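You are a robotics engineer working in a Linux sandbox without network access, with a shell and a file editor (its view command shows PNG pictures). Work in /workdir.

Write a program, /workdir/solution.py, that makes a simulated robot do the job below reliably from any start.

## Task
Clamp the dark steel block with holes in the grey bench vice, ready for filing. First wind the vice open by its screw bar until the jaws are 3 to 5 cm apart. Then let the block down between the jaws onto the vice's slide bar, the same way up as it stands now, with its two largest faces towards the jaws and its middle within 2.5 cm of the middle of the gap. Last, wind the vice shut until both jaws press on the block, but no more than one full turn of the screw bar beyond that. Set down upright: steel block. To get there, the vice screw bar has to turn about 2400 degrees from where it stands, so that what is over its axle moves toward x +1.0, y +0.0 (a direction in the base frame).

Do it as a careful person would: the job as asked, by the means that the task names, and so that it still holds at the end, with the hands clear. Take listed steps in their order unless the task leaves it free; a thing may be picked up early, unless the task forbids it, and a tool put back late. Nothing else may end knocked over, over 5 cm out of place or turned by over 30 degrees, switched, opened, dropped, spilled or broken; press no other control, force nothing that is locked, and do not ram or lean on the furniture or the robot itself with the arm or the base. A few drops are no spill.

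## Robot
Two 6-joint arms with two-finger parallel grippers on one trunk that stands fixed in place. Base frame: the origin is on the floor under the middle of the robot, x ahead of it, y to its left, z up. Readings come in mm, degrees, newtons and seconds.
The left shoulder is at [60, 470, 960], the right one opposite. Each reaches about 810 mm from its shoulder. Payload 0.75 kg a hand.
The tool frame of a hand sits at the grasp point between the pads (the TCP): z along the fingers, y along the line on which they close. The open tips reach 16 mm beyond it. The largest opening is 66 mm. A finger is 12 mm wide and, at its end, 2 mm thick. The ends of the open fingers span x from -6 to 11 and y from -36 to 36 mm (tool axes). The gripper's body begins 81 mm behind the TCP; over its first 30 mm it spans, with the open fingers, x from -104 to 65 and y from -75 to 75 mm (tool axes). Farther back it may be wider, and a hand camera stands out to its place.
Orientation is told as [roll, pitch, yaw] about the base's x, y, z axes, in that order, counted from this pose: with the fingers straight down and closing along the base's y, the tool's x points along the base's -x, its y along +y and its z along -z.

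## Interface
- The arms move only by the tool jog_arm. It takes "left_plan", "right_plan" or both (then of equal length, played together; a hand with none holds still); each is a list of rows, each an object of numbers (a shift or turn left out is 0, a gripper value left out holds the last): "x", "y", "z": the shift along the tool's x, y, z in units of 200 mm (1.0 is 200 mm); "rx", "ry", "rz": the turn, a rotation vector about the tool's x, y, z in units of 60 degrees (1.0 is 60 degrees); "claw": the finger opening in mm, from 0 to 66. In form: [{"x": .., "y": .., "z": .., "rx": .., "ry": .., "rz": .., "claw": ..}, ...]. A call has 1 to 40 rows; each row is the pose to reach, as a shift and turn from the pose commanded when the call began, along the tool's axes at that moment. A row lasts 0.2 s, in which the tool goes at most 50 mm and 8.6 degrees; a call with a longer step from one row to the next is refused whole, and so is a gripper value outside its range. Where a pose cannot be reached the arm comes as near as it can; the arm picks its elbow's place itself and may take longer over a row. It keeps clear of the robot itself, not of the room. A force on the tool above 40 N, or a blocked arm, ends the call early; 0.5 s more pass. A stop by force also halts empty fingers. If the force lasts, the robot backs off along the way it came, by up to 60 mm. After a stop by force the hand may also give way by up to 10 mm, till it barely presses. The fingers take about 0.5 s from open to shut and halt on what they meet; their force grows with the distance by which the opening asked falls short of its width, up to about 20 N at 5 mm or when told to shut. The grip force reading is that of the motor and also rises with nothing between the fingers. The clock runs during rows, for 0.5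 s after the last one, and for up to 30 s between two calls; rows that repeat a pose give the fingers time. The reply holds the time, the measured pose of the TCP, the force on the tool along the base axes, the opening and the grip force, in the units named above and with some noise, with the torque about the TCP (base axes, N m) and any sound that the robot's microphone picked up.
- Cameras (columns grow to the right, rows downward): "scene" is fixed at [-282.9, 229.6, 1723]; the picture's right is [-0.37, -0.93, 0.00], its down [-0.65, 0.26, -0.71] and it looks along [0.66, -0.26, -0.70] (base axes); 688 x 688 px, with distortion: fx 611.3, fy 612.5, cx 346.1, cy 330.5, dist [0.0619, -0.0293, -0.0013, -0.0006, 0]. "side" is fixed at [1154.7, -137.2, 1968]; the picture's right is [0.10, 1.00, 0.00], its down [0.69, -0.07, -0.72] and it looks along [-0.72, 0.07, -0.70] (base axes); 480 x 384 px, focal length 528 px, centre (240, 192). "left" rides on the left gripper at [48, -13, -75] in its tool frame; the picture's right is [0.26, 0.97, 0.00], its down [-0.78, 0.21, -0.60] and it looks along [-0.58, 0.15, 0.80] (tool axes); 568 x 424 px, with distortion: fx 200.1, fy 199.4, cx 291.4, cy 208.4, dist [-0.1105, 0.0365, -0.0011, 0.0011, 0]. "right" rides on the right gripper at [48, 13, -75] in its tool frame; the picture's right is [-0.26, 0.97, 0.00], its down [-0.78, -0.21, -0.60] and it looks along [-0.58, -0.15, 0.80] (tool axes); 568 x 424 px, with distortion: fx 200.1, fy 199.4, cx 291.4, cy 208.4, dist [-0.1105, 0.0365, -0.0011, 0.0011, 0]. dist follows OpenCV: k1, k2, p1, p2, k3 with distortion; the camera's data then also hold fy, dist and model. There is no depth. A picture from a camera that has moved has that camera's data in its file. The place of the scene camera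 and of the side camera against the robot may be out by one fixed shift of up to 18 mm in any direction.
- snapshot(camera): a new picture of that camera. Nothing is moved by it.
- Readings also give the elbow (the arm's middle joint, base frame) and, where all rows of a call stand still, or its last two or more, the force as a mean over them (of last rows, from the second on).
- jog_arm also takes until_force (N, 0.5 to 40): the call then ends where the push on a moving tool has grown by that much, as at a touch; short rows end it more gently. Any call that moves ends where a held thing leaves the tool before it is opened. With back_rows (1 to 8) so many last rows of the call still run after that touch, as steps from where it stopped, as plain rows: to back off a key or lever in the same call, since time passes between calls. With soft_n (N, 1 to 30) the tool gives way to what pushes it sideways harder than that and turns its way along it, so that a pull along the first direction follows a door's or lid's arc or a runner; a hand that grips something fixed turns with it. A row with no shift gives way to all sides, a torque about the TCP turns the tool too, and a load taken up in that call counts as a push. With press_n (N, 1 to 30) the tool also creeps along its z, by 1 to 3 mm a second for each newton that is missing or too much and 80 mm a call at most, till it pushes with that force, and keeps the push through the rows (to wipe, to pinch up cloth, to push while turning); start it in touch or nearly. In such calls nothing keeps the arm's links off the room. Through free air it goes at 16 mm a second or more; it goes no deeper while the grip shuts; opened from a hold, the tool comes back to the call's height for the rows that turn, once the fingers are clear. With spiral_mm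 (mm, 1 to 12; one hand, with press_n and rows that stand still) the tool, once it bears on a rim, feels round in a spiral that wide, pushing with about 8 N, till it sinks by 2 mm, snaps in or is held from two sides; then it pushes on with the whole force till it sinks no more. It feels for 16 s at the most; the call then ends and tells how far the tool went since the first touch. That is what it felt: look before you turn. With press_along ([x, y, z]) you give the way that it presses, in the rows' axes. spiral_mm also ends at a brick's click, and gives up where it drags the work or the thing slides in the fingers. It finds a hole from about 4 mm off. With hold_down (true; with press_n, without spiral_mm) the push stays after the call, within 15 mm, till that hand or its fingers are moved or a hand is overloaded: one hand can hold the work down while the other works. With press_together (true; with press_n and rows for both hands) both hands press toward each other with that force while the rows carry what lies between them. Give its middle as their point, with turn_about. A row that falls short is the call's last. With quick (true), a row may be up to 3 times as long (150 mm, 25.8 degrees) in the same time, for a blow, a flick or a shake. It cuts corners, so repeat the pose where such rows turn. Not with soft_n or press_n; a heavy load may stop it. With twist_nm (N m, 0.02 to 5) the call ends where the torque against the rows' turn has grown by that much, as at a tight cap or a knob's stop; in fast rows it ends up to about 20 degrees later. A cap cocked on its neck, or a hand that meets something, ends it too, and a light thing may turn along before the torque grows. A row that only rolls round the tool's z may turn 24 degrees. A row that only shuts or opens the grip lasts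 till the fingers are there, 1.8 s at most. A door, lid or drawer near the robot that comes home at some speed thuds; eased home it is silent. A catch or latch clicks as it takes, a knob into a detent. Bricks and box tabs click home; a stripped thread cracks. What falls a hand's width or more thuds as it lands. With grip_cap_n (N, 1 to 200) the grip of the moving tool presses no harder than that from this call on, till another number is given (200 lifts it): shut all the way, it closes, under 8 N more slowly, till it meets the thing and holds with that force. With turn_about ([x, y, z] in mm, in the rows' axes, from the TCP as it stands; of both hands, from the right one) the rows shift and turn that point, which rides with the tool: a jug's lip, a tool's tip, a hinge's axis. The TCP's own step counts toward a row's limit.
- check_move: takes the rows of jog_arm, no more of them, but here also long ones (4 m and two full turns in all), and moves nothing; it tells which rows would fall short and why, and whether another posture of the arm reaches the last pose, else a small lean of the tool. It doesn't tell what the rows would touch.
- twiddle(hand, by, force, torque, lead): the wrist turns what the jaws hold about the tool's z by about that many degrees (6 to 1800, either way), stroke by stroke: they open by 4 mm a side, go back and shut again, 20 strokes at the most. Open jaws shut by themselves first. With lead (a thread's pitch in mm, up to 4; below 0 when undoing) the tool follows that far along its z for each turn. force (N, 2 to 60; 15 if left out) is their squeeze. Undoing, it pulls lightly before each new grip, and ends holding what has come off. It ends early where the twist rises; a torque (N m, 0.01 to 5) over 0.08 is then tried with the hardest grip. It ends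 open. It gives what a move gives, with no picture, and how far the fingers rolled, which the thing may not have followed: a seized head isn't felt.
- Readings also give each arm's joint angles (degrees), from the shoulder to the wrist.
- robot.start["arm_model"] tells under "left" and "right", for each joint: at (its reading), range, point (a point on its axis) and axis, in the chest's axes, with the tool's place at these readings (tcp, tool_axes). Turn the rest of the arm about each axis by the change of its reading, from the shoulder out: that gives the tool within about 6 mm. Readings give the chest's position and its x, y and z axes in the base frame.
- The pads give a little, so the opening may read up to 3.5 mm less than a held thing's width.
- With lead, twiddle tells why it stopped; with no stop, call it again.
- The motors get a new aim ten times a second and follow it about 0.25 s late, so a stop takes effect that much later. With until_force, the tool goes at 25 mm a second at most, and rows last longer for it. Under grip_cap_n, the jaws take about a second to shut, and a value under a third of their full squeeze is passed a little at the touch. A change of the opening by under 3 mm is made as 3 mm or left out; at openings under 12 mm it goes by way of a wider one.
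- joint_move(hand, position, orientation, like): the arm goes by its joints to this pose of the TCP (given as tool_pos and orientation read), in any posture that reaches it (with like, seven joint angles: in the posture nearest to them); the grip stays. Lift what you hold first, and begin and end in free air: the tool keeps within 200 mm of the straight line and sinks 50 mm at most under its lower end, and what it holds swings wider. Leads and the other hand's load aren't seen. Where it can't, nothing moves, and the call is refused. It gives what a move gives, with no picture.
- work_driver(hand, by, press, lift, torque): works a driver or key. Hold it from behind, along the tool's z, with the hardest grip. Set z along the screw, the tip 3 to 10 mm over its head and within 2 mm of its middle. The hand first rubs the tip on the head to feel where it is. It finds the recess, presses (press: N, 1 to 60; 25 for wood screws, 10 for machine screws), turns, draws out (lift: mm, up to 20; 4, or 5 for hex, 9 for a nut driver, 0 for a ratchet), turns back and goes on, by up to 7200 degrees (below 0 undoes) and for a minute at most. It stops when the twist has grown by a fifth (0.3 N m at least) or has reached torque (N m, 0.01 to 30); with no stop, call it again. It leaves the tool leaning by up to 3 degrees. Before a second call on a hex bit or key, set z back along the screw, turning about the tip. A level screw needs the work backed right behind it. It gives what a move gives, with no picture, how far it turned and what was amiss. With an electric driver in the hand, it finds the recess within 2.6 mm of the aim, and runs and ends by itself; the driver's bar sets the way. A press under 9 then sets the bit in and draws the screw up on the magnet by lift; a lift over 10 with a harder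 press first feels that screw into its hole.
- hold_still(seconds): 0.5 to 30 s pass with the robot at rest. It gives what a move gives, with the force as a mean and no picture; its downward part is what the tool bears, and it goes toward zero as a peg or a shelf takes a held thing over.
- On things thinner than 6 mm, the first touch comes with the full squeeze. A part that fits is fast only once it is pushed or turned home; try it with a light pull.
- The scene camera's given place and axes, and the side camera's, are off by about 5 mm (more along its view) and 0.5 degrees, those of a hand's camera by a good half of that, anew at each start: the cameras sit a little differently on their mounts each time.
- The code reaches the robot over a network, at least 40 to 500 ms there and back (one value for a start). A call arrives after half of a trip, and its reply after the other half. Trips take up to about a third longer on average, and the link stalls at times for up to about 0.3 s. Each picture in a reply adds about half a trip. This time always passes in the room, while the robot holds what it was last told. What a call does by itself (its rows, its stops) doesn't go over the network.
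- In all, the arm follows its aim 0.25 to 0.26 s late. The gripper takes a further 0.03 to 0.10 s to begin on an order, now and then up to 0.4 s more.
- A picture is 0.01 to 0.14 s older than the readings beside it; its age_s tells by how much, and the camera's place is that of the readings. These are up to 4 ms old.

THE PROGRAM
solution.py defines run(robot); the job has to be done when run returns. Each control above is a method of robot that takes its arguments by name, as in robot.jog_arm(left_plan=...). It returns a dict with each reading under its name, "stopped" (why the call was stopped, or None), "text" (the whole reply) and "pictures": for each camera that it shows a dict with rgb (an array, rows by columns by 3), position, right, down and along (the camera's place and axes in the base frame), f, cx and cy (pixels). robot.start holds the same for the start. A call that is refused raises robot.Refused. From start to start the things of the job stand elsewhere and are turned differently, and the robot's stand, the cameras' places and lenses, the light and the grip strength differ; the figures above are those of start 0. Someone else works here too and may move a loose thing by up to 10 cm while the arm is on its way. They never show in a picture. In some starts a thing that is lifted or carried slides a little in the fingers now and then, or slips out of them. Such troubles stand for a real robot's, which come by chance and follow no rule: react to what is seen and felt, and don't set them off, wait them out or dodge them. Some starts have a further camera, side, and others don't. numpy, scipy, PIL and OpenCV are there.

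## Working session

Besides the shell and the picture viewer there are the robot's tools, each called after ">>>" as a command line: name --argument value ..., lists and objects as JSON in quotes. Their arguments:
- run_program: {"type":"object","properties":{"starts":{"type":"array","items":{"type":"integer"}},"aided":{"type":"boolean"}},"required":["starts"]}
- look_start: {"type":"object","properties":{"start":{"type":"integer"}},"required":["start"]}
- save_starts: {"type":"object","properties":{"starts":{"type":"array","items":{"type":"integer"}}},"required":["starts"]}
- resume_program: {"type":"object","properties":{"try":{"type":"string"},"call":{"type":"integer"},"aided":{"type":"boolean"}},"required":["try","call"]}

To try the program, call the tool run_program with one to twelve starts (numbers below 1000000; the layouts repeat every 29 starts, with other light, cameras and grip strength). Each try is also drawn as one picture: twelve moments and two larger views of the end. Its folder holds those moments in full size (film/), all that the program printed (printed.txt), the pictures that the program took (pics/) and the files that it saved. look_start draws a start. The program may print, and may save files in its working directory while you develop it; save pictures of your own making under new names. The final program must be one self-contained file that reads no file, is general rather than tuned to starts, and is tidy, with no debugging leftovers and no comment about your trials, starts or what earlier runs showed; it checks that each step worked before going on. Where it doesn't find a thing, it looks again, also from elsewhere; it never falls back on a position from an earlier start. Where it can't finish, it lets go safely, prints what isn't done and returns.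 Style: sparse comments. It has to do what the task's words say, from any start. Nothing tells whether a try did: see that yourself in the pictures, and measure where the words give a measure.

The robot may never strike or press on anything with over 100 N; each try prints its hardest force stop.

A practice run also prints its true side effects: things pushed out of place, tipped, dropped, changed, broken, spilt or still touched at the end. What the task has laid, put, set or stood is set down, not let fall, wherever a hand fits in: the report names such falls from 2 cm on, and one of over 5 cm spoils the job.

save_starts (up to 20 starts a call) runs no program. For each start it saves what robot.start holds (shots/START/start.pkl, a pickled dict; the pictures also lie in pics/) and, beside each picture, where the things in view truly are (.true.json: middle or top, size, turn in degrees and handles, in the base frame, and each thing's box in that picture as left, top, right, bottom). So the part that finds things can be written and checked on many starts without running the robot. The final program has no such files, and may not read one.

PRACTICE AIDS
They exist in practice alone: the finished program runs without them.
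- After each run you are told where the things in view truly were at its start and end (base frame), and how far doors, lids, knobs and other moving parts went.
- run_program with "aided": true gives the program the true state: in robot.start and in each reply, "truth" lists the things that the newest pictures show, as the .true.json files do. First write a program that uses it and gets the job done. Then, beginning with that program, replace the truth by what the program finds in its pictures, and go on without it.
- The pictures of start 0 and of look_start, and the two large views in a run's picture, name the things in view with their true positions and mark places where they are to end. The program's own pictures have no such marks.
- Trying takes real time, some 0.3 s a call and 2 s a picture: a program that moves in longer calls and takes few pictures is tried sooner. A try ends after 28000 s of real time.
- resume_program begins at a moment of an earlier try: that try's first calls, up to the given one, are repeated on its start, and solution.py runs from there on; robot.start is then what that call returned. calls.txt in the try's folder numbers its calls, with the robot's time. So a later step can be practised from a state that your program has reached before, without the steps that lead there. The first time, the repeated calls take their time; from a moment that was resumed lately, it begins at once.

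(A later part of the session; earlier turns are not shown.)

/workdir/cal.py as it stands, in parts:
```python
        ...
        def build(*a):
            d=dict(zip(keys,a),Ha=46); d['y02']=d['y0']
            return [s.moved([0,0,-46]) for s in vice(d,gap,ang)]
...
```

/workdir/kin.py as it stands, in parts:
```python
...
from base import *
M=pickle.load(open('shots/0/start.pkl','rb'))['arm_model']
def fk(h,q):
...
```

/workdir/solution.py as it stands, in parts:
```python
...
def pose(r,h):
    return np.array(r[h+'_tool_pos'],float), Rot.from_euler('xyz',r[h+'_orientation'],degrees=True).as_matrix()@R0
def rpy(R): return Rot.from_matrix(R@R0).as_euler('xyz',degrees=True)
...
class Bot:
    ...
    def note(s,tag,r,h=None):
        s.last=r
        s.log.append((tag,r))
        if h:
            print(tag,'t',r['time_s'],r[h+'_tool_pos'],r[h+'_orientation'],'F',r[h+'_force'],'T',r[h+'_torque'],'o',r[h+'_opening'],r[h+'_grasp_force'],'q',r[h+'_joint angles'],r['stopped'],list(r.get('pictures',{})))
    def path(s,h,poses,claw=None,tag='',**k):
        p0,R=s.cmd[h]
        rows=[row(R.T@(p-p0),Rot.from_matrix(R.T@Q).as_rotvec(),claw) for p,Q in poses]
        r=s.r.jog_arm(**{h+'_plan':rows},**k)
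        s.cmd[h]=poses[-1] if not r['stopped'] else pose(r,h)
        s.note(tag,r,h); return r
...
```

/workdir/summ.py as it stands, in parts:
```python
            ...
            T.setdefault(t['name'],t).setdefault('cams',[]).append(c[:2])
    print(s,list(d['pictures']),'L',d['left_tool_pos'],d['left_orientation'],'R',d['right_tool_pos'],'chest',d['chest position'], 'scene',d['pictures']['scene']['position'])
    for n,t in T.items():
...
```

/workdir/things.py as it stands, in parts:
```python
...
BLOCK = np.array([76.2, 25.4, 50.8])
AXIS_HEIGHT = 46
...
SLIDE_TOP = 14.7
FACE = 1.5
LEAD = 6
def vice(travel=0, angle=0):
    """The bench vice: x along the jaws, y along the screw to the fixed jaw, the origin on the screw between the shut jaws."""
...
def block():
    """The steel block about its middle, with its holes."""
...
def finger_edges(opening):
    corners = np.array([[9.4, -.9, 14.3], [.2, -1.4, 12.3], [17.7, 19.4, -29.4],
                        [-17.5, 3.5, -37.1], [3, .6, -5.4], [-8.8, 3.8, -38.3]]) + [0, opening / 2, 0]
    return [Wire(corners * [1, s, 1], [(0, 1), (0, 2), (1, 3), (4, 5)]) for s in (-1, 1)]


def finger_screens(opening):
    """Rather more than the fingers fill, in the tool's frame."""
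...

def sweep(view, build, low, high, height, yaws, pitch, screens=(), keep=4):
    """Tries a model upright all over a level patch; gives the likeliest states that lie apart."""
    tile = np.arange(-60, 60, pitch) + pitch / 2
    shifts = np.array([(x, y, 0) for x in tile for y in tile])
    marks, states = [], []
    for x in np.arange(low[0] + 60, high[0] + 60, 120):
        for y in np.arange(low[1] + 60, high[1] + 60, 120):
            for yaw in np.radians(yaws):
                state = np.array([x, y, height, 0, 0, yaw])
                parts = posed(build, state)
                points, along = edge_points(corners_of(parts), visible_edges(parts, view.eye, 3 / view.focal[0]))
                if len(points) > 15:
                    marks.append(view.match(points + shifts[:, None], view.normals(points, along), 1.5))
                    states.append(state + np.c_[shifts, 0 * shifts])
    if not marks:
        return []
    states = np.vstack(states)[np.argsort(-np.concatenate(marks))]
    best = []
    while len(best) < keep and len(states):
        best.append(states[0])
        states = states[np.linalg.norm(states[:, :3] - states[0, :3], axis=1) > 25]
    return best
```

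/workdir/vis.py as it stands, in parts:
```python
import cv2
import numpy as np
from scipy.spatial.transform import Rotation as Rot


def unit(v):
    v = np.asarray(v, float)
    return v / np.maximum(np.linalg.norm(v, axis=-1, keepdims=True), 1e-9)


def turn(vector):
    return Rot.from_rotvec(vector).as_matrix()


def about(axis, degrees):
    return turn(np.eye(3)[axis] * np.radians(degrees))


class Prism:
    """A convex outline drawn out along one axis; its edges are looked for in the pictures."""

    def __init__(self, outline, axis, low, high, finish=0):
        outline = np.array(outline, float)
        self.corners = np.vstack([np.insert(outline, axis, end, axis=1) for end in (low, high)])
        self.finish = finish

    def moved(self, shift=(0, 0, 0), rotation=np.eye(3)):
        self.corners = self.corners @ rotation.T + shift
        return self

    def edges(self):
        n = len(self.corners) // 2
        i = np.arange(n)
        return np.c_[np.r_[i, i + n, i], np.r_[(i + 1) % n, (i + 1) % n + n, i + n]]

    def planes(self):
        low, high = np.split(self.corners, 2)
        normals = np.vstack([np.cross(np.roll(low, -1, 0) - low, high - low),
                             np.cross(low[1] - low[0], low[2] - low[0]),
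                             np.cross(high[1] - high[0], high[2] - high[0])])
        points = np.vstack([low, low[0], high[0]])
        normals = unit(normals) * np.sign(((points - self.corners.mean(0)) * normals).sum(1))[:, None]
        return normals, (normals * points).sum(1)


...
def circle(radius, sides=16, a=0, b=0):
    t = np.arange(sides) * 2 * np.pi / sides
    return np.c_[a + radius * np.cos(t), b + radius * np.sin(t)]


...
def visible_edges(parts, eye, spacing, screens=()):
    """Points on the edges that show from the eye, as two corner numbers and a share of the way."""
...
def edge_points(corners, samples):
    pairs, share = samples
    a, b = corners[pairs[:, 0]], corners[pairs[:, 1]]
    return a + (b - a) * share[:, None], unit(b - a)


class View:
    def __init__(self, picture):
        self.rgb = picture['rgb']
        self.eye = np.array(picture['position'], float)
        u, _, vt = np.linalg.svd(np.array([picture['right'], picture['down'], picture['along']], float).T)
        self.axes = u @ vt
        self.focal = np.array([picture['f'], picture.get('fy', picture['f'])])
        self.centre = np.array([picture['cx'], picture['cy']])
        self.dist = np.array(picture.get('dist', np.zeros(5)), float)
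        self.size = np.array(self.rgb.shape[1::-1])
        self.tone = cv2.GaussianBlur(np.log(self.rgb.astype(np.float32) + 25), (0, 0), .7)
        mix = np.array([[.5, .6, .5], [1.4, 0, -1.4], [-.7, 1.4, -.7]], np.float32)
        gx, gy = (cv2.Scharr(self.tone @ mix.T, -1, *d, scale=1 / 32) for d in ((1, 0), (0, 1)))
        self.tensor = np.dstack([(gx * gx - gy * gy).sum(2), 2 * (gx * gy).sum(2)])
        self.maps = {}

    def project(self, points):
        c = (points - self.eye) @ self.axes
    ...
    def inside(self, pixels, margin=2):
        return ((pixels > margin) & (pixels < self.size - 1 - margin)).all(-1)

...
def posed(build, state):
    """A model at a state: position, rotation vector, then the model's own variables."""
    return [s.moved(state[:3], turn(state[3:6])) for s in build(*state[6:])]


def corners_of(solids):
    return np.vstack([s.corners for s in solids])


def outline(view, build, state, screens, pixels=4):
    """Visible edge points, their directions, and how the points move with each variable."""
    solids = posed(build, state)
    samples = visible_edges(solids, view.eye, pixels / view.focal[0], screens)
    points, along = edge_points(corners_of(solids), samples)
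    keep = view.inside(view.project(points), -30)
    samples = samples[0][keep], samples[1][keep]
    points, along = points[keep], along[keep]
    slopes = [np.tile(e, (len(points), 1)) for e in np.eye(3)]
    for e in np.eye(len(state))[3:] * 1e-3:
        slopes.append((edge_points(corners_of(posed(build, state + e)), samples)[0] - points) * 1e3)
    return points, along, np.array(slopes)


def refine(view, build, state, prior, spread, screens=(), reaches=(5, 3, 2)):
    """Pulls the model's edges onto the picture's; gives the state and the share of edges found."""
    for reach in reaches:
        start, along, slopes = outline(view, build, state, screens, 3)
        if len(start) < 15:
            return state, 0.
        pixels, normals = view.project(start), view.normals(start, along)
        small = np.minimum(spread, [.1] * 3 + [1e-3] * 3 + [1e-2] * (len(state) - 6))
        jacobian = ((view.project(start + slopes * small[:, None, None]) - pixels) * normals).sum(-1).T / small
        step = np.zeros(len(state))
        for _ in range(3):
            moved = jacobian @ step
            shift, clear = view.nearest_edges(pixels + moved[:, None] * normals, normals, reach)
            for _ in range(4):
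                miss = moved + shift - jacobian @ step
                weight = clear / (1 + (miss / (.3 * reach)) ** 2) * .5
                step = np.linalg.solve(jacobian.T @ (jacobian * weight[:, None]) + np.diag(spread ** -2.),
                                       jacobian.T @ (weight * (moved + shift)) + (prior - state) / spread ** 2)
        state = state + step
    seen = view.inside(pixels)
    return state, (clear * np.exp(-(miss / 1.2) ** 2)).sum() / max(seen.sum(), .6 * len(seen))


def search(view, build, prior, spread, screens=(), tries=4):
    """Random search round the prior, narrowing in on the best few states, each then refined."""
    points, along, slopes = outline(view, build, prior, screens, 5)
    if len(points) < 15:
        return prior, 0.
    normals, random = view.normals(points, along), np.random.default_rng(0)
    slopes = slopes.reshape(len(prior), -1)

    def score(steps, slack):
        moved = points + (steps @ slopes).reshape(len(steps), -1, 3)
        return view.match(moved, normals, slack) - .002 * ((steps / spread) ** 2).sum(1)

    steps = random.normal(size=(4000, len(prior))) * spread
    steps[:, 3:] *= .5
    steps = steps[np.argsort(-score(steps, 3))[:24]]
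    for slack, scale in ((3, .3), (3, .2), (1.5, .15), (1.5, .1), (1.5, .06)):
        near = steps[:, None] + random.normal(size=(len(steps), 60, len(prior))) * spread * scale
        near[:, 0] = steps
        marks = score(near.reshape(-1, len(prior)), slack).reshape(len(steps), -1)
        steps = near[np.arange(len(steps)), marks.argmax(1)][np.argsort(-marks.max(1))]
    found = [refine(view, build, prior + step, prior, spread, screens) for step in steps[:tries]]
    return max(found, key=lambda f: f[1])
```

```bash
cd /workdir; python - <<'E'
s=open('vis.py').read()
s=s.replace("""        self.maps = {}

""","""        self.maps, self.screens = {}, []

""")
s=s.replace("def outline(view, build, state, screens, pixels=4):","def outline(view, build, state, pixels):")
s=s.replace("pixels / view.focal[0], screens)","pixels / view.focal[0], view.screens)")
s=s.replace("spread, screens=(), reaches","spread, reaches").replace("outline(view, build, state, screens, 3)","outline(view, build, state, 3)")
s=s.replace("spread, screens=(), tries=4","spread, tries=4").replace("outline(view, build, prior, screens, 5)","outline(view, build, prior, 5)").replace("prior, spread, screens) for step","prior, spread) for step")
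s=s.replace('''def about(axis, degrees):
    return turn(np.eye(3)[axis] * np.radians(degrees))
''','''def about(axis, degrees):
    return turn(np.eye(3)[axis] * np.radians(degrees))


def rigid(position=(0, 0, 0), rotation=np.eye(3)):
    pose = np.eye(4)
    pose[:3, :3], pose[:3, 3] = rotation, position
    return pose


def to_pose(state):
    return rigid(state[:3], turn(state[3:6]))


def to_state(pose):
    return np.r_[pose[:3, 3], Rot.from_matrix(pose[:3, :3]).as_rotvec()]


def apart(a, b):
    """Distance in mm and angle in degrees between two poses."""
    step = to_state(inv(a) @ b)
    return np.array([norm(step[:3]), np.degrees(norm(step[3:]))])
''')
s=s.replace("import numpy as np\n","import numpy as np\nfrom numpy.linalg import inv, norm\n").replace("np.linalg.norm(","norm(")
open('vis.py','w').write(s)
s=open('things.py').read()
s=s.replace("pitch, screens=(), keep=4","pitch, keep=4")
open('things.py','w').write(s)
E
cat > arm.py <<'E'
from things import *
# ---
DOWN = np.diag([-1., 1, -1])
PLAY = np.radians([.22, .9, .45, .25, .25, .25])


class Trouble(Exception):
    pass


class Arm:
    """One arm with its camera. Poses are those of its readings, and so is all that its camera finds."""

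    def __init__(self, robot, side):
        self.robot, self.side = robot, side
        start, model = robot.start, robot.start['arm_model'][side]
        chest = rigid(start['chest position'], np.array(start['chest axes']).T)
        self.real = np.any(model['axis'], axis=1)
        self.axes = unit(np.array(model['axis'])[self.real]) @ chest[:3, :3].T
        self.pivots = np.array(model['point'])[self.real] @ chest[:3, :3].T + chest[:3, 3]
        self.home = np.radians(model['at'])[self.real]
        self.note(start)
        self.rest = self.aim = self.pose
        self.lean = np.zeros(6)
        view = View(start['pictures'][side])
        self.camera = inv(self.pose) @ rigid(view.eye, view.axes)
        view.eye, view.axes = self.camera[:3, 3], self.camera[:3, :3]
        offset, quality = search(view, lambda: finger_edges(self.opening), np.zeros(6), np.repeat([2, .005], 3), 2)
        self.mount = offset[:3] * (quality > .6)

    def note(self, reply):
        def read(name):
            return np.array(reply[f'{self.side}_{name}'], float)
        self.pose = rigid(read('tool_pos'), Rot.from_euler('xyz', read('orientation'), degrees=True).as_matrix() @ DOWN)
        self.joints = np.radians(read('joint angles'))[self.real]
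        self.opening, self.squeeze, self.torque = float(read('opening')), float(read('grasp_force')), read('torque')
        self.stopped = reply['stopped']

    def forward(self, joints):
        """The tool's pose at these joint angles, and how it moves with each."""
        chain, axes, pivots = np.eye(4), [], []
        for axis, pivot, rotation in zip(self.axes, self.pivots, turn(self.axes * (joints - self.home)[:, None])):
            axes.append(chain[:3, :3] @ axis)
            pivots.append(chain[:3, :3] @ pivot + chain[:3, 3])
            chain = chain @ rigid(pivot - rotation @ pivot, rotation)
        pose = chain @ self.rest
        return pose, np.c_[np.cross(axes, pose[:3, 3] - pivots), axes].T

    def solve(self, goal, joints):
        for _ in range(40):
            pose, jacobian = self.forward(joints)
            miss = np.r_[goal[:3, 3] - pose[:3, 3], Rot.from_matrix(goal[:3, :3] @ pose[:3, :3].T).as_rotvec()]
            step = np.linalg.lstsq(jacobian, miss, rcond=None)[0]
            joints = joints + step / max(1, abs(step).max() / .2)
            if abs(step).max() < 1e-5:
                return joints
        raise Trouble(f'the {self.side} arm cannot reach its next place')

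    def reaches(self, pose, margin=16):
        shoulder, elbow, wrist = self.pivots[[1, 2, 4]]
        there = (pose @ inv(self.rest) @ np.r_[wrist, 1])[:3]
        return norm(there - shoulder) < norm(elbow - shoulder) + norm(wrist - elbow) - margin

    def send(self, aims, opening=None, **options):
        for k in range(0, len(aims), 40):
            rows = []
            for aim in aims[k:k + 40]:
                step = to_state(inv(self.aim) @ aim) / np.repeat([200, np.radians(60)], 3)
                rows.append(dict(zip(('x', 'y', 'z', 'rx', 'ry', 'rz'), step.tolist())))
                if opening is not None:
                    rows[-1]['claw'] = float(opening)
            self.note(self.robot.jog_arm(**{f'{self.side}_plan': rows}, **options))
            self.aim = aim
            if self.stopped:
                self.aim, self.lean = self.pose, np.zeros(6)
                return False
        return True

    def move(self, *goals, pace=25, opening=None, **options):
        """Goes straight through the goals; each joint's aim leads it by the play that friction gives it."""
        pose, joints = self.pose, self.solve(self.pose, self.joints)
        aim, aims = self.solve(self.aim, joints), []
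        for goal in goals:
            count = int((apart(pose, goal) / [pace, 5]).max()) + 1
            for share in np.arange(1, count + 1) / count:
                step = self.solve(pose @ to_pose(to_state(inv(pose) @ goal) * share), joints) - joints
                lean = np.clip(self.lean + 8 * step, -PLAY, PLAY)
                change = step + lean - self.lean
                parts = int((apart(self.forward(aim)[0], self.forward(aim + change)[0]) / [45, 8]).max()) + 1
                aims += [self.forward(aim + change * (k + 1) / parts)[0] for k in range(parts)]
                joints, aim, self.lean = joints + step, aim + change, lean
            pose = goal
        return self.send(aims + aims[-1:], opening, **options)

    def settle(self, goal, within=1.5, **options):
        for _ in range(4):
            if (apart(self.pose, goal) < [within, 1]).all() or not self.move(goal, **options):
                break
        return (apart(self.pose, goal) < [2 * within, 2]).all()

    def swing(self, goal, like):
        angles = Rot.from_matrix(goal[:3, :3] @ DOWN).as_euler('xyz', degrees=True)
        before = self.joints
        self.note(self.robot.joint_move(hand=self.side, position=goal[:3, 3].tolist(), orientation=angles.tolist(), like=like))
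        self.aim, self.lean = self.pose if self.stopped else goal, np.sign(self.joints - before) * PLAY

    def roll(self, degrees, advance=0, pace=15, **options):
        count = int(abs(degrees) / pace - 1e-6) + 1
        self.lean[5] = np.sign(degrees) * np.sign(self.forward(self.joints)[1][3:, 5] @ self.pose[:3, 2]) * PLAY[5]
        return self.send([self.aim @ rigid([0, 0, advance * share], about(2, degrees * share))
                          for share in np.arange(1, count + 1) / count], **options)

    def grip(self, opening):
        self.send([self.aim] * 3, opening)

    def look(self):
        view = View(self.robot.snapshot(camera=self.side)['pictures'][self.side])
        self.pose = rigid(view.eye, view.axes) @ inv(self.camera)
        view.eye = view.eye - self.pose[:3, :3] @ self.mount
        view.screens = [s.moved(self.pose[:3, 3], self.pose[:3, :3]) for s in finger_screens(self.opening)]
        return view
E
cat > job.py <<'E'
from arm import *
# ---
BENCH = 880
OPEN_TRAVEL = 45.5
HUB_GRIP, HUB_CLEAR = -79, -120
FACING = np.array([[0., 1, 0], [0, 0, 1], [1, 0, 0]])
FINGER_DEPTH = 9


def spreads(mm, degrees, *more):
    return np.r_[np.broadcast_to(mm, 3), np.radians(np.broadcast_to(degrees, 3)), more]


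def level(pose):
    """The pose stood upright, with its heading."""
    return rigid(pose[:3, 3], about(2, np.degrees(np.arctan2(pose[1, 0], pose[0, 0]))))


class Job:
    def __init__(self, robot):
        self.robot = robot
        self.left, self.right = Arm(robot, 'left'), Arm(robot, 'right')
        self.angle, self.shut_angle = 0., 0.
        self.vice = {}

    @property
    def travel(self):
        return (self.angle - self.shut_angle) * LEAD / 360

    def survey(self):
        view = View(self.robot.start['pictures']['scene'])
        states = sweep(view, vice, (220, -120), (580, 360), BENCH + AXIS_HEIGHT, range(-24, 25, 8), 6, 2)
        state, quality = max((search(view, vice, s, spreads([8, 8, 12], [.6, .6, 4]), 2) for s in states), key=lambda f: f[1])
        self.vice = {arm: level(to_pose(state)) for arm in (self.left, self.right)}
        states = sweep(view, block, (260, 120), (620, 600), BENCH + BLOCK[2] / 2, range(-90, 90, 10), 4)
        state, quality = max((refine(view, block, s, s, spreads(4, [.6, .6, 6]), (2, 2)) for s in states), key=lambda f: f[1])
        self.block = level(to_pose(state))

    def sight_vice(self, arm, view, mm, degrees, slack=.01):
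        prior = np.r_[to_state(self.vice[arm]), self.travel, self.angle]
        state, quality = search(view, vice, prior, spreads(mm, degrees, slack, 8), 3)
        if quality < .35:
            raise Trouble('the vice is not in sight')
        self.vice[arm] = to_pose(state)
        return state[6:]

    def at_screw(self, y, roll, z=0):
        return self.vice[self.right] @ rigid([0, y - self.travel, z], about(1, roll) @ FACING) @ rigid([-2, 0, 0])

    def face_screw(self):
        arm = self.right
        arm.swing(self.at_screw(-270, 0, 70), [35, 31, 0, 120, 121, 74, 25])
        self.sight_vice(arm, arm.look(), 20, 3.5)
        arm.move(self.at_screw(-160, 0, 15))
        self.sight_vice(arm, arm.look(), 6, 1.5)

    def stroke(self, degrees, **options):
        arm, way = self.right, np.sign(degrees)
        roll = way * ((way * (self.angle - 90) + 110) % 180 - 110)
        now = np.degrees(to_state(inv(self.at_screw(0, 0)) @ arm.pose)[5])
        arm.roll(roll - now, pace=22)
        if apart(arm.pose, self.at_screw(HUB_CLEAR, roll))[0] > 8:
            arm.move(self.at_screw(HUB_CLEAR, roll))
        before = self.angle
        self.angle = self.sight_vice(arm, arm.look(), 3, 1)[1]
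        roll += self.angle - before
        arm.move(self.at_screw(HUB_CLEAR + 15, roll), self.at_screw(HUB_GRIP, roll))
        arm.settle(self.at_screw(HUB_GRIP, roll), 2)
        arm.grip(0)
        if not 24 < arm.opening < 36:
            raise Trouble('missed the hub')
        by = way * min(abs(degrees + before - self.angle), 92 - way * roll)
        start = arm.pose
        arm.roll(by, -by * LEAD / 360, **options)
        rolled = np.degrees(to_state(inv(start @ rigid(rotation=about(2, by))) @ arm.pose)[5]) + by
        stopped = arm.stopped
        self.angle += rolled
        arm.grip(66)
        arm.move(arm.pose @ rigid([0, 0, HUB_CLEAR - HUB_GRIP]))
        return stopped

    def wind_to(self, travel):
        while abs(travel - self.travel) > .25:
            self.stroke((travel - self.travel) * 360 / LEAD)

    def over_vice(self):
        arm = self.left
        for back in range(30, 200, 10):
            goal = level(self.vice[arm]) @ rigid([-back, 10 - self.travel / 2, 170], about(1, -back / 8) @ DOWN)
            if arm.reaches(goal, 30):
                break
        arm.move(goal, opening=66)
        return self.sight_vice(arm, arm.look(), 16, 3, 2)[0]

    def seat(self):
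        return self.vice[self.left] @ rigid([0, -self.travel / 2, SLIDE_TOP + BLOCK[2] / 2])

    def plan_grasp(self):
        """The grasp with the least slant at which the arm gets the block over the jaws and down between them."""
        for slant in range(0, 40, 2):
            rotation = about(1, -slant) @ DOWN
            tip = rotation @ [5, 0, 14]
            grasp = rigid([0, 0, BLOCK[2] / 2 - FINGER_DEPTH] - tip, rotation)
            for back in range(0, 75, 10):
                if all(self.left.reaches(self.seat() @ rigid(p) @ grasp) for p in ([-back, 0, 85], [0, 0, 12])):
                    return grasp, back
        raise Trouble('the vice is out of reach')

    def sight_block(self, mm, degrees):
        state, quality = search(self.left.look(), block, to_state(self.block), spreads(mm, degrees), 6)
        if quality < .55:
            raise Trouble('the block is not in sight')
        self.block = to_pose(state)

    def pick(self):
        arm = self.left
        grasp, self.back = self.plan_grasp()
        arm.move(rigid([0, 0, 140]) @ self.block @ grasp)
        self.sight_block(18, 3)
        for height in (50, 22):
            goal = self.block @ rigid([0, 0, height]) @ grasp
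            arm.move(goal, opening=42)
            arm.settle(goal)
            self.sight_block(4, 1.5)
        arm.move(self.block @ grasp, pace=8)
        arm.settle(self.block @ grasp, 1.2)
        self.sight_block(2, 1)
        arm.settle(self.block @ grasp, 1.2)
        arm.grip(0)
        self.held = inv(arm.pose) @ self.block
        arm.move(rigid([0, 0, 25]) @ arm.pose, pace=8)
        self.sight_held()

    def sight_held(self):
        arm = self.left
        view = arm.look()
        state, quality = search(view, block, to_state(arm.pose @ self.held), spreads(3, 3), 4)
        self.held = inv(arm.pose) @ to_pose(state)
        return view

    def place(self):
        arm = self.left

        def goal(x, z):
            return self.seat() @ rigid([x, 0, z]) @ inv(self.held)
        high = goal(-self.back - 15, 95)
        arm.move(rigid([0, 0, high[2, 3] - arm.pose[2, 3]]) @ arm.pose, high)
        self.sight_vice(arm, self.sight_held(), 8, 2)
        for x, z in ((-self.back, 76), (-self.back * .4, 35), (0, 12), (0, 0)):
            arm.move(goal(x, z), pace=8)
            arm.settle(goal(x, z), 1.2)
            self.sight_vice(arm, self.sight_held(), 3, 1)
        arm.move(goal(0, -3), pace=3)
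        self.sight_vice(arm, self.sight_held(), 3, 1)
        arm.grip(BLOCK[1] + 4)
        arm.look()
        arm.move(self.seat() @ rigid([0, 0, 20]) @ inv(self.seat()) @ arm.pose, goal(-self.back, 76), pace=8)
        self.over_vice()

    def clamp(self):
        self.wind_to(BLOCK[1] - 2 * FACE + 2)
        self.over_vice()
        for _ in range(6):
            self.stroke(-60)
            self.over_vice()


def run(robot):
    job = Job(robot)
    job.survey()
    job.face_screw()
    job.wind_to(OPEN_TRAVEL)
    job.over_vice()
    job.pick()
    job.place()
    job.clamp()
E
cat > devwrap.py <<'E'


# ---- development only
import pickle, time
_LOG = []
def _draw(v, S, size=440):
    sm = visible_edges(S, v.eye, 2 / v.focal[0], v.screens); P, T = edge_points(corners_of(S), sm); uv = v.project(P); uv = uv[v.inside(uv)]
    if len(uv) < 3: return v.rgb.copy()
    lo = np.maximum(uv.min(0) - 25, 0).astype(int); hi = np.minimum(uv.max(0) + 25, v.size).astype(int)
    k = size / max(hi - lo)
    im = cv2.resize(v.rgb[lo[1]:hi[1], lo[0]:hi[0]], None, fx=k, fy=k, interpolation=cv2.INTER_CUBIC)
    for u in (uv - lo + .5) * k: cv2.circle(im, (int(u[0]), int(u[1])), 1 if k > 2.5 else 0, (255, 0, 0), -1)
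    return im
_f = open('trace.txt', 'w'); _n = [0]
def _r(a, d=1): return ' '.join(f'{x:.{d}f}' for x in np.ravel(a))
def _t(*a): print(*a, file=_f, flush=True)
_search = search
def search(view, build, prior, spread, *a, **k):
    x, q = _search(view, build, prior, spread, *a, **k)
    _n[0] += 1
    _t(f'  fit{_n[0]:03d} {build.__name__} q={q:.2f} at', _r(x[:3]), '|', _r(np.degrees(x[3:6])), '|', _r(x[6:]), ' d', _r(x[:3] - prior[:3]), '|', _r(np.degrees(x[3:6] - prior[3:6])), '|', _r(x[6:] - prior[6:]))
    cv2.imwrite(f'fit{_n[0]:03d}.jpg', _draw(view, posed(build, x))[..., ::-1])
    return x, q
_move = Arm.move
def _mv(self, *g, **k):
    r = _move(self, *g, **k)
    e = to_state(inv(g[-1]) @ self.pose)
    _t('     miss(tool)', _r(e[:3]), '|', _r(np.degrees(e[3:])))
    return r
Arm.move = _mv
class _Spy:
    def __init__(s, r): s.r = r; s.start = r.start; s.Refused = r.Refused; s.n = 0
    def __getattr__(s, name):
        def call(**k):
            r = getattr(s.r, name)(**k); s.n += 1
            h = 'left' if 'left_plan' in k or k.get('hand') == 'left' else 'right'
            if name == 'snapshot':
                _t(s.n, 'snap', k['camera'], [(t['name'][:10], t.get('now', (t['centre'], t.get('yaw'), t.get('tilt')))) for t in r.get('truth', [])] or '')
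            elif h + '_tool_pos' in r:
                _t(s.n, name[:5], h[0], len(k.get(h + '_plan', [])), f"t{r['time_s']:.0f}", _r(r[h + '_tool_pos']), '|', _r(r[h + '_orientation']), '| F', _r(r[h + '_force'], 0), '| T', _r(r[h + '_torque'], 2), '| o', r[h + '_opening'], r[h + '_grasp_force'], r['stopped'] or '', ' '.join(l for l in r['text'].splitlines() if 'sound' in l.lower() or 'heard' in l.lower()))
            return r
        return call
for _name, _fn in list(vars(Job).items()):
    if callable(_fn) and _name not in ('__init__', 'at_screw', 'seat', 'sight_vice'):
        def _w(fn, name):
            def w(self, *a, **k):
                _t('>', name, *[x if np.ndim(x) == 0 and not isinstance(x, (View, Arm)) else '' for x in a])
                r = fn(self, *a, **k)
                if name == 'sight_held':
                    _t('     held', _r(self.held[:3, 3]), '|', _r(Rot.from_matrix(DOWN @ self.held[:3, :3]).as_rotvec(degrees=True)))
                return r
            return w
        setattr(Job, _name, _w(_fn, _name))
_sv = Job.sight_vice
def _sv2(self, arm, *a, **k):
    r = _sv(self, arm, *a, **k)
    if arm is self.left and getattr(self, 'held', None) is not None:
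        e = to_state(inv(self.seat()) @ arm.pose @ self.held); _t('     block-seat', _r(e[:3]), '|', _r(np.degrees(e[3:])))
    return r
Job.sight_vice = _sv2
_run = run
def run(robot):
    t = time.time()
    try: _run(_Spy(robot))
    finally: print('real', round(time.time() - t), 'cpu', round(time.process_time()))
E
cat > build.sh <<'E'
#!/bin/bash
cd /workdir
{ cat vis.py; for f in things.py arm.py job.py; do printf '\n\n'; sed '1,/^# ---$/d' $f; done; [ "$1" = final ] || cat devwrap.py; [ -n "$2" ] && cat $2; } > solution.py
python -m py_compile solution.py
E
chmod +x build.sh; ./build.sh; python - <<'E'
import pickle,sys
sys.path.insert(0,'/workdir')
from job import *
class R: pass
for s in (0,16,2,4):
    r=R(); r.start=pickle.load(open(f'/workdir/shots/{s}/start.pkl','rb'))
    j=Job(r); j.survey(); j.angle=45.5*60
    g,b=j.plan_grasp(); print(s,j.left.mount.round(1),j.right.mount.round(1),j.vice[j.left][:3,3].round(),j.block[:3,3].round(),np.degrees(np.arcsin(g[0,2])).round(),b,g[:3,3].round(1))
    a=j.left; q=a.solve(j.seat()@g,a.joints); print(np.degrees(q).round())
E
```

```text
0 [-2.4  2.1 -0.2] [ 1.  -1.9 -2.8] [357.  81. 938.] [413. 322. 905.] 0.0 50 [ 5.   0.  30.4]
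[54. 33. 52.  0. 95. 53.]
16 [ 0.  -1.6 -2.8] [-2.7 -4.2  0.1] [441.  39. 919.] [481. 325. 905.] 24.0 70 [-1.1  0.  31.2]
[ 57.  42.  43. -20.  82.  57.]
2 [ 1.4 -1.1  2.5] [ 1.4  0.8 -0.8] [396.  44. 925.] [431. 360. 905.] 16.0 70 [ 0.9  0.  31.2]
[ 58.  38.  46. -14.  87.  58.]
4 [ 3.1 -1.8 -2.4] [-0.5  0.6  0.1] [460.  82. 923.] [529. 312. 905.] 16.0 60 [ 0.9  0.  31.2]
[ 50.  40.  43. -12.  86.  49.]
```

>>> run_program --starts '[0]' --aided true

```text
start 0: the program crashed; ended at 559 s after 303 calls; force stops 0; side effects: vice screw is still touched; picture: runs/006_start0/film.png
truly, at the start (base frame, mm): vice screw bar middle [350.0, 23.0, 926.0], turned to -0.0 degrees (shut 0.0, open 200.0); steel setup block middle [397.0, 337.0, 905.0], turned 0.0 degrees; vice jaw middle [350.0, 98.0, 950.0], slid to -0.0 (shut 0.0, open 80.0)
truly, at the end (base frame, mm): vice screw bar middle [350.0, 0.0, 926.0], turned to 1367.4 degrees (shut 0.0, open 200.0); steel setup block middle [349.0, 85.0, 967.0], turned 0.0 degrees; vice jaw middle [350.0, 75.0, 950.0], slid to 22.8 (shut 0.0, open 80.0)
truly, parts that move: vice screw bar turns from 0 (shut) to 200 (open) degrees: -0 at the start, -0 to 2689.4 on the way, 1367.4 at the end; vice jaw slides from 0 (shut) to 80 (open) mm: -0 at the start, -0 to 44.8 on the way, 22.8 at the end; drill chuck turns from 0 (shut) to 360 (open) degrees: 0 at the start, 0 to 0 on the way, 0 at the end; drill quill slides from 0 (shut) to 54 (open) mm: -0 at the start, -0 to -0 on the way, -0 at the end; drill press switch turns from -25 (shut) to 25 (open) degrees: -25 at the start, -25 to -25 on the way, -25 at the end; left machine bench drawer slides from 0 (shut) to 425 (open) mm: 0 at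 the start, 0 to 0 on the way, 0 at the end
solution.py:702: UserWarning: Gimbal lock detected. Setting third angle to zero since it is not possible to uniquely determine all angles.
  r = fn(self, *a, **k)
real 443 cpu 74
Traceback (most recent call last):
  File "solution.py", line 718, in run
    try: _run(_Spy(robot))
         ~~~~^^^^^^^^^^^^^
  File "solution.py", line 654, in run
    job.clamp()
    ~~~~~~~~~^^
  File "solution.py", line 702, in w
    r = fn(self, *a, **k)
  File "solution.py", line 642, in clamp
    self.stroke(-60)
    ~~~~~~~~~~~^^^^^
  File "solution.py", line 702, in w
    r = fn(self, *a, **k)
  File "solution.py", line 549, in stroke
    raise Trouble('missed the hub')
<run_path>.Trouble: missed the hub
```

```bash
cd /workdir; ls runs/006_start0 | head -20; head -48 runs/006_start0/trace.txt; grep -n '^>' runs/006_start0/trace.txt | tr '\n' ';' | cut -c1-2500
```

```text
calls.txt
film
film.png
fit001.jpg
fit002.jpg
fit003.jpg
fit004.jpg
fit005.jpg
fit006.jpg
fit007.jpg
fit008.jpg
fit009.jpg
fit010.jpg
fit011.jpg
fit012.jpg
fit013.jpg
fit014.jpg
fit015.jpg
fit016.jpg
fit017.jpg
  fit001 <lambda> q=0.97 at -2.4 2.1 -0.2 | 0.0 -0.0 0.1 |   d -2.4 2.1 -0.2 | 0.0 -0.0 0.1 | 
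  fit002 <lambda> q=0.94 at 1.0 -1.9 -2.8 | 0.2 -0.0 0.0 |   d 1.0 -1.9 -2.8 | 0.2 -0.0 0.0 | 
> survey
  fit003 vice q=0.72 at 358.0 80.4 936.4 | -0.2 -0.4 -0.4 |   d -9.0 -0.6 10.4 | -0.2 -0.4 -0.4 | 
  fit004 vice q=0.72 at 356.6 80.7 938.2 | -0.2 -0.4 -0.5 |   d 19.6 -0.3 12.2 | -0.2 -0.4 7.5 | 
> face_screw
1 joint r 0 t12 354.3 -190.1 1006.9 | 58.9 89.4 -31.3 | F 2 -1 6 | T 0.18 -0.08 0.32 | o 66.0 0.1  
2 snap right [('vice screw', -0.0), ('steel setu', ([397.0, 337.0, 905.0], 0.0, 0)), ('vice jaw', -0.0)]
  fit005 vice q=0.57 at 395.0 86.6 949.0 | 3.0 -1.9 -5.1 | 0.0 -0.1  d 38.4 5.9 10.8 | 3.0 -1.9 -4.6 | 0.0 -0.1
3 jog_a r 7 t16 378.9 -74.3 952.1 | 151.0 86.3 55.8 | F -11 -8 6 | T 0.25 -0.05 0.29 | o 66.0 0.1  
     miss(tool) -1.1 -1.4 -1.3 | -0.1 0.1 -0.0
4 snap right [('vice screw', -0.0), ('steel setu', ([397.0, 337.0, 905.0], 0.0, 0)), ('vice jaw', -0.0)]
  fit006 vice q=0.62 at 387.4 86.3 938.7 | 2.3 -1.6 -5.3 | 0.0 0.2  d -7.6 -0.4 -10.3 | -0.7 0.3 -0.2 | 0.0 0.2
> wind_to 45.5
> stroke 2730.0
5 jog_a r 5 t19 380.4 -73.1 950.5 | 93.2 -1.0 -5.5 | F -5 -4 6 | T -0.10 0.00 0.10 | o 66.0 0.1  
6 jog_a r 3 t21 376.8 -33.5 933.4 | 92.3 -1.6 -5.0 | F -9 -10 7 | T 0.26 -0.04 0.23 | o 66.0 0.0  
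     miss(tool) 1.5 -0.4 -0.4 | 0.0 0.4 -0.1
7 snap right [('vice screw', -0.0), ('steel setu', ([397.0, 337.0, 905.0], 0.0, 0)), ('vice jaw', -0.0)]
  fit007 vice q=0.65 at 385.3 84.7 937.4 | 2.0 -1.4 -6.0 | -0.0 0.0  d -2.1 -1.6 -1.4 | -0.3 0.3 -0.6 | -0.0 0.0
8 jog_a r 4 t24 380.3 5.4 935.8 | 92.0 -1.4 -5.9 | F -9 -11 5 | T 0.29 -0.13 0.26 | o 66.0 0.0  
     miss(tool) -1.3 1.2 -0.4 | 0.0 0.1 -0.2
9 jog_a r 3 t26 380.9 6.1 935.3 | 92.1 -1.2 -6.2 | F -5 -7 6 | T -0.59 0.03 -0.14 | o 29.3 19.7  
10 jog_a r 13 t29 369.1 9.1 935.2 | -92.5 0.7 176.0 | F -8 -7 4 | T -0.40 -0.31 0.00 | o 29.3 19.8  
11 jog_a r 3 t31 379.6 4.6 933.6 | -92.1 -0.8 174.1 | F -2 -2 4 | T -0.22 -0.01 0.04 | o 66.0 0.0  
12 jog_a r 3 t32 374.1 -39.0 929.0 | -91.7 -0.7 174.1 | F 10 10 -12 | T -0.32 0.10 -0.26 | o 66.0 0.2  
     miss(tool) -0.9 3.0 -3.1 | -0.4 -0.0 -0.1
> stroke 2549.378031884772
13 jog_a r 9 t35 374.1 -39.6 930.0 | 91.8 0.1 -5.8 | F 5 2 -10 | T 0.23 -0.09 0.22 | o 66.0 0.0  
14 snap right [('vice screw', 155.0), ('steel setu', ([397.0, 337.0, 905.0], 0.0, 0)), ('vice jaw', 2.6)]
  fit008 vice q=0.51 at 386.3 83.7 937.6 | 1.9 -1.4 -6.4 | 3.0 178.7  d 1.1 -1.1 0.2 | -0.0 -0.1 -0.5 | -0.0 -1.9
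15 jog_a r 4 t38 380.7 2.8 939.8 | 92.3 -2.9 -6.8 | F -9 -10 6 | T 0.27 -0.13 0.24 | o 66.0 0.1  
     miss(tool) -1.7 4.9 1.1 | -0.3 -0.3 -0.3
16 jog_a r 2 t40 377.2 1.6 935.5 | 92.0 -2.4 -6.3 | F 2 4 6 | T -0.33 0.10 -0.26 | o 66.0 0.0  
     miss(tool) 1.9 0.8 -0.6 | -0.0 0.2 0.2
17 jog_a r 2 t41 382.8 1.8 934.3 | 92.2 -2.6 -6.7 | F -7 -6 5 | T 0.23 -0.04 0.23 | o 66.0 0.0  
     miss(tool) -3.6 -0.7 0.2 | -0.2 -0.2 -0.0
18 jog_a r 2 t42 378.0 2.9 930.2 | 91.5 -2.4 -6.6 | F 11 8 -9 | T 0.25 -0.06 0.25 | o 66.0 0.0  
     miss(tool) 1.5 -4.6 0.6 | 0.5 -0.1 0.2
19 jog_a r 2 t43 378.2 1.7 931.3 | 91.8 -2.2 -6.1 | F -2 0 -9 | T -0.30 0.04 -0.24 | o 66.0 0.1  
     miss(tool) 1.1 -3.4 -0.5 | 0.2 0.4 0.4
20 jog_a r 3 t45 378.0 1.7 935.3 | 92.2 -2.4 -6.0 | F 0 0 -4 | T 0.55 0.02 0.08 | o 29.3 20.1  
21 jog_a r 13 t48 369.8 1.4 935.5 | -92.1 1.0 176.1 | F 0 -3 -3 | T -0.16 -0.32 0.36 | o 29.3 20.2  
22 jog_a r 3 t50 377.6 -1.4 937.2 | -92.5 -0.5 174.4 | F 1 1 -9 | T 0.25 -0.14 0.31 | o 66.0 0.1  
23 jog_a r 3 t51 374.1 -41.7 931.7 | -92.0 -0.3 174.1 | F 10 9 -12 | T -0.30 0.14 -0.27 | o 66.0 0.1  
     miss(tool) 0.5 3.7 0.3 | -0.5 0.3 -0.2
> stroke 2369.7829145685796
24 jog_a r 9 t54 373.1 -43.0 932.2 | 92.0 -0.2 -5.8 | F 2 2 -9 | T -0.01 0.06 -0.12 | o 66.0 0.1  
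3:> survey;6:> face_screw;14:> wind_to 45.5;15:> stroke 2730.0;28:> stroke 2549.378031884772;47:> stroke 2369.7829145685796;60:> stroke 2189.552861912734;73:> stroke 2010.093573401625;86:> stroke 1829.5573690270683;99:> stroke 1649.565795380913;112:> stroke 1469.448283809955;125:> stroke 1289.409837661525;138:> stroke 1109.5975183910205;151:> stroke 929.5924742615592;164:> stroke 749.3232007116864;177:> stroke 569.0407304728121;190:> stroke 389.4469884743132;205:> stroke 209.26498920334396;218:> stroke 29.302675921673682;231:> over_vice;236:> pick;237:> plan_grasp;240:> sight_block 18 3;249:> sight_block 4 1.5;260:> sight_block 4 1.5;267:> sight_block 2 1;277:> sight_held;281:> place;284:> sight_held;300:> sight_held;316:> sight_held;328:> sight_held;344:> sight_held;352:> sight_held;362:> over_vice;368:> clamp;369:> wind_to 24.4;370:> stroke -1265.082426618586;385:> stroke -1234.9534102941336;398:> stroke -1055.0942301528996;411:> stroke -874.8078516630825;424:> stroke -695.0394675440593;437:> stroke -515.5707626314742;450:> stroke -334.92405407768973;465:> stroke -154.9626002391786;478:> over_vice;484:> stroke -60;497:> over_vice;503:> stroke -60;516:> over_vice;522:> stroke -60;537:> over_vice;543:> stroke -60;556:> over_vice;562:> stroke -60;
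```

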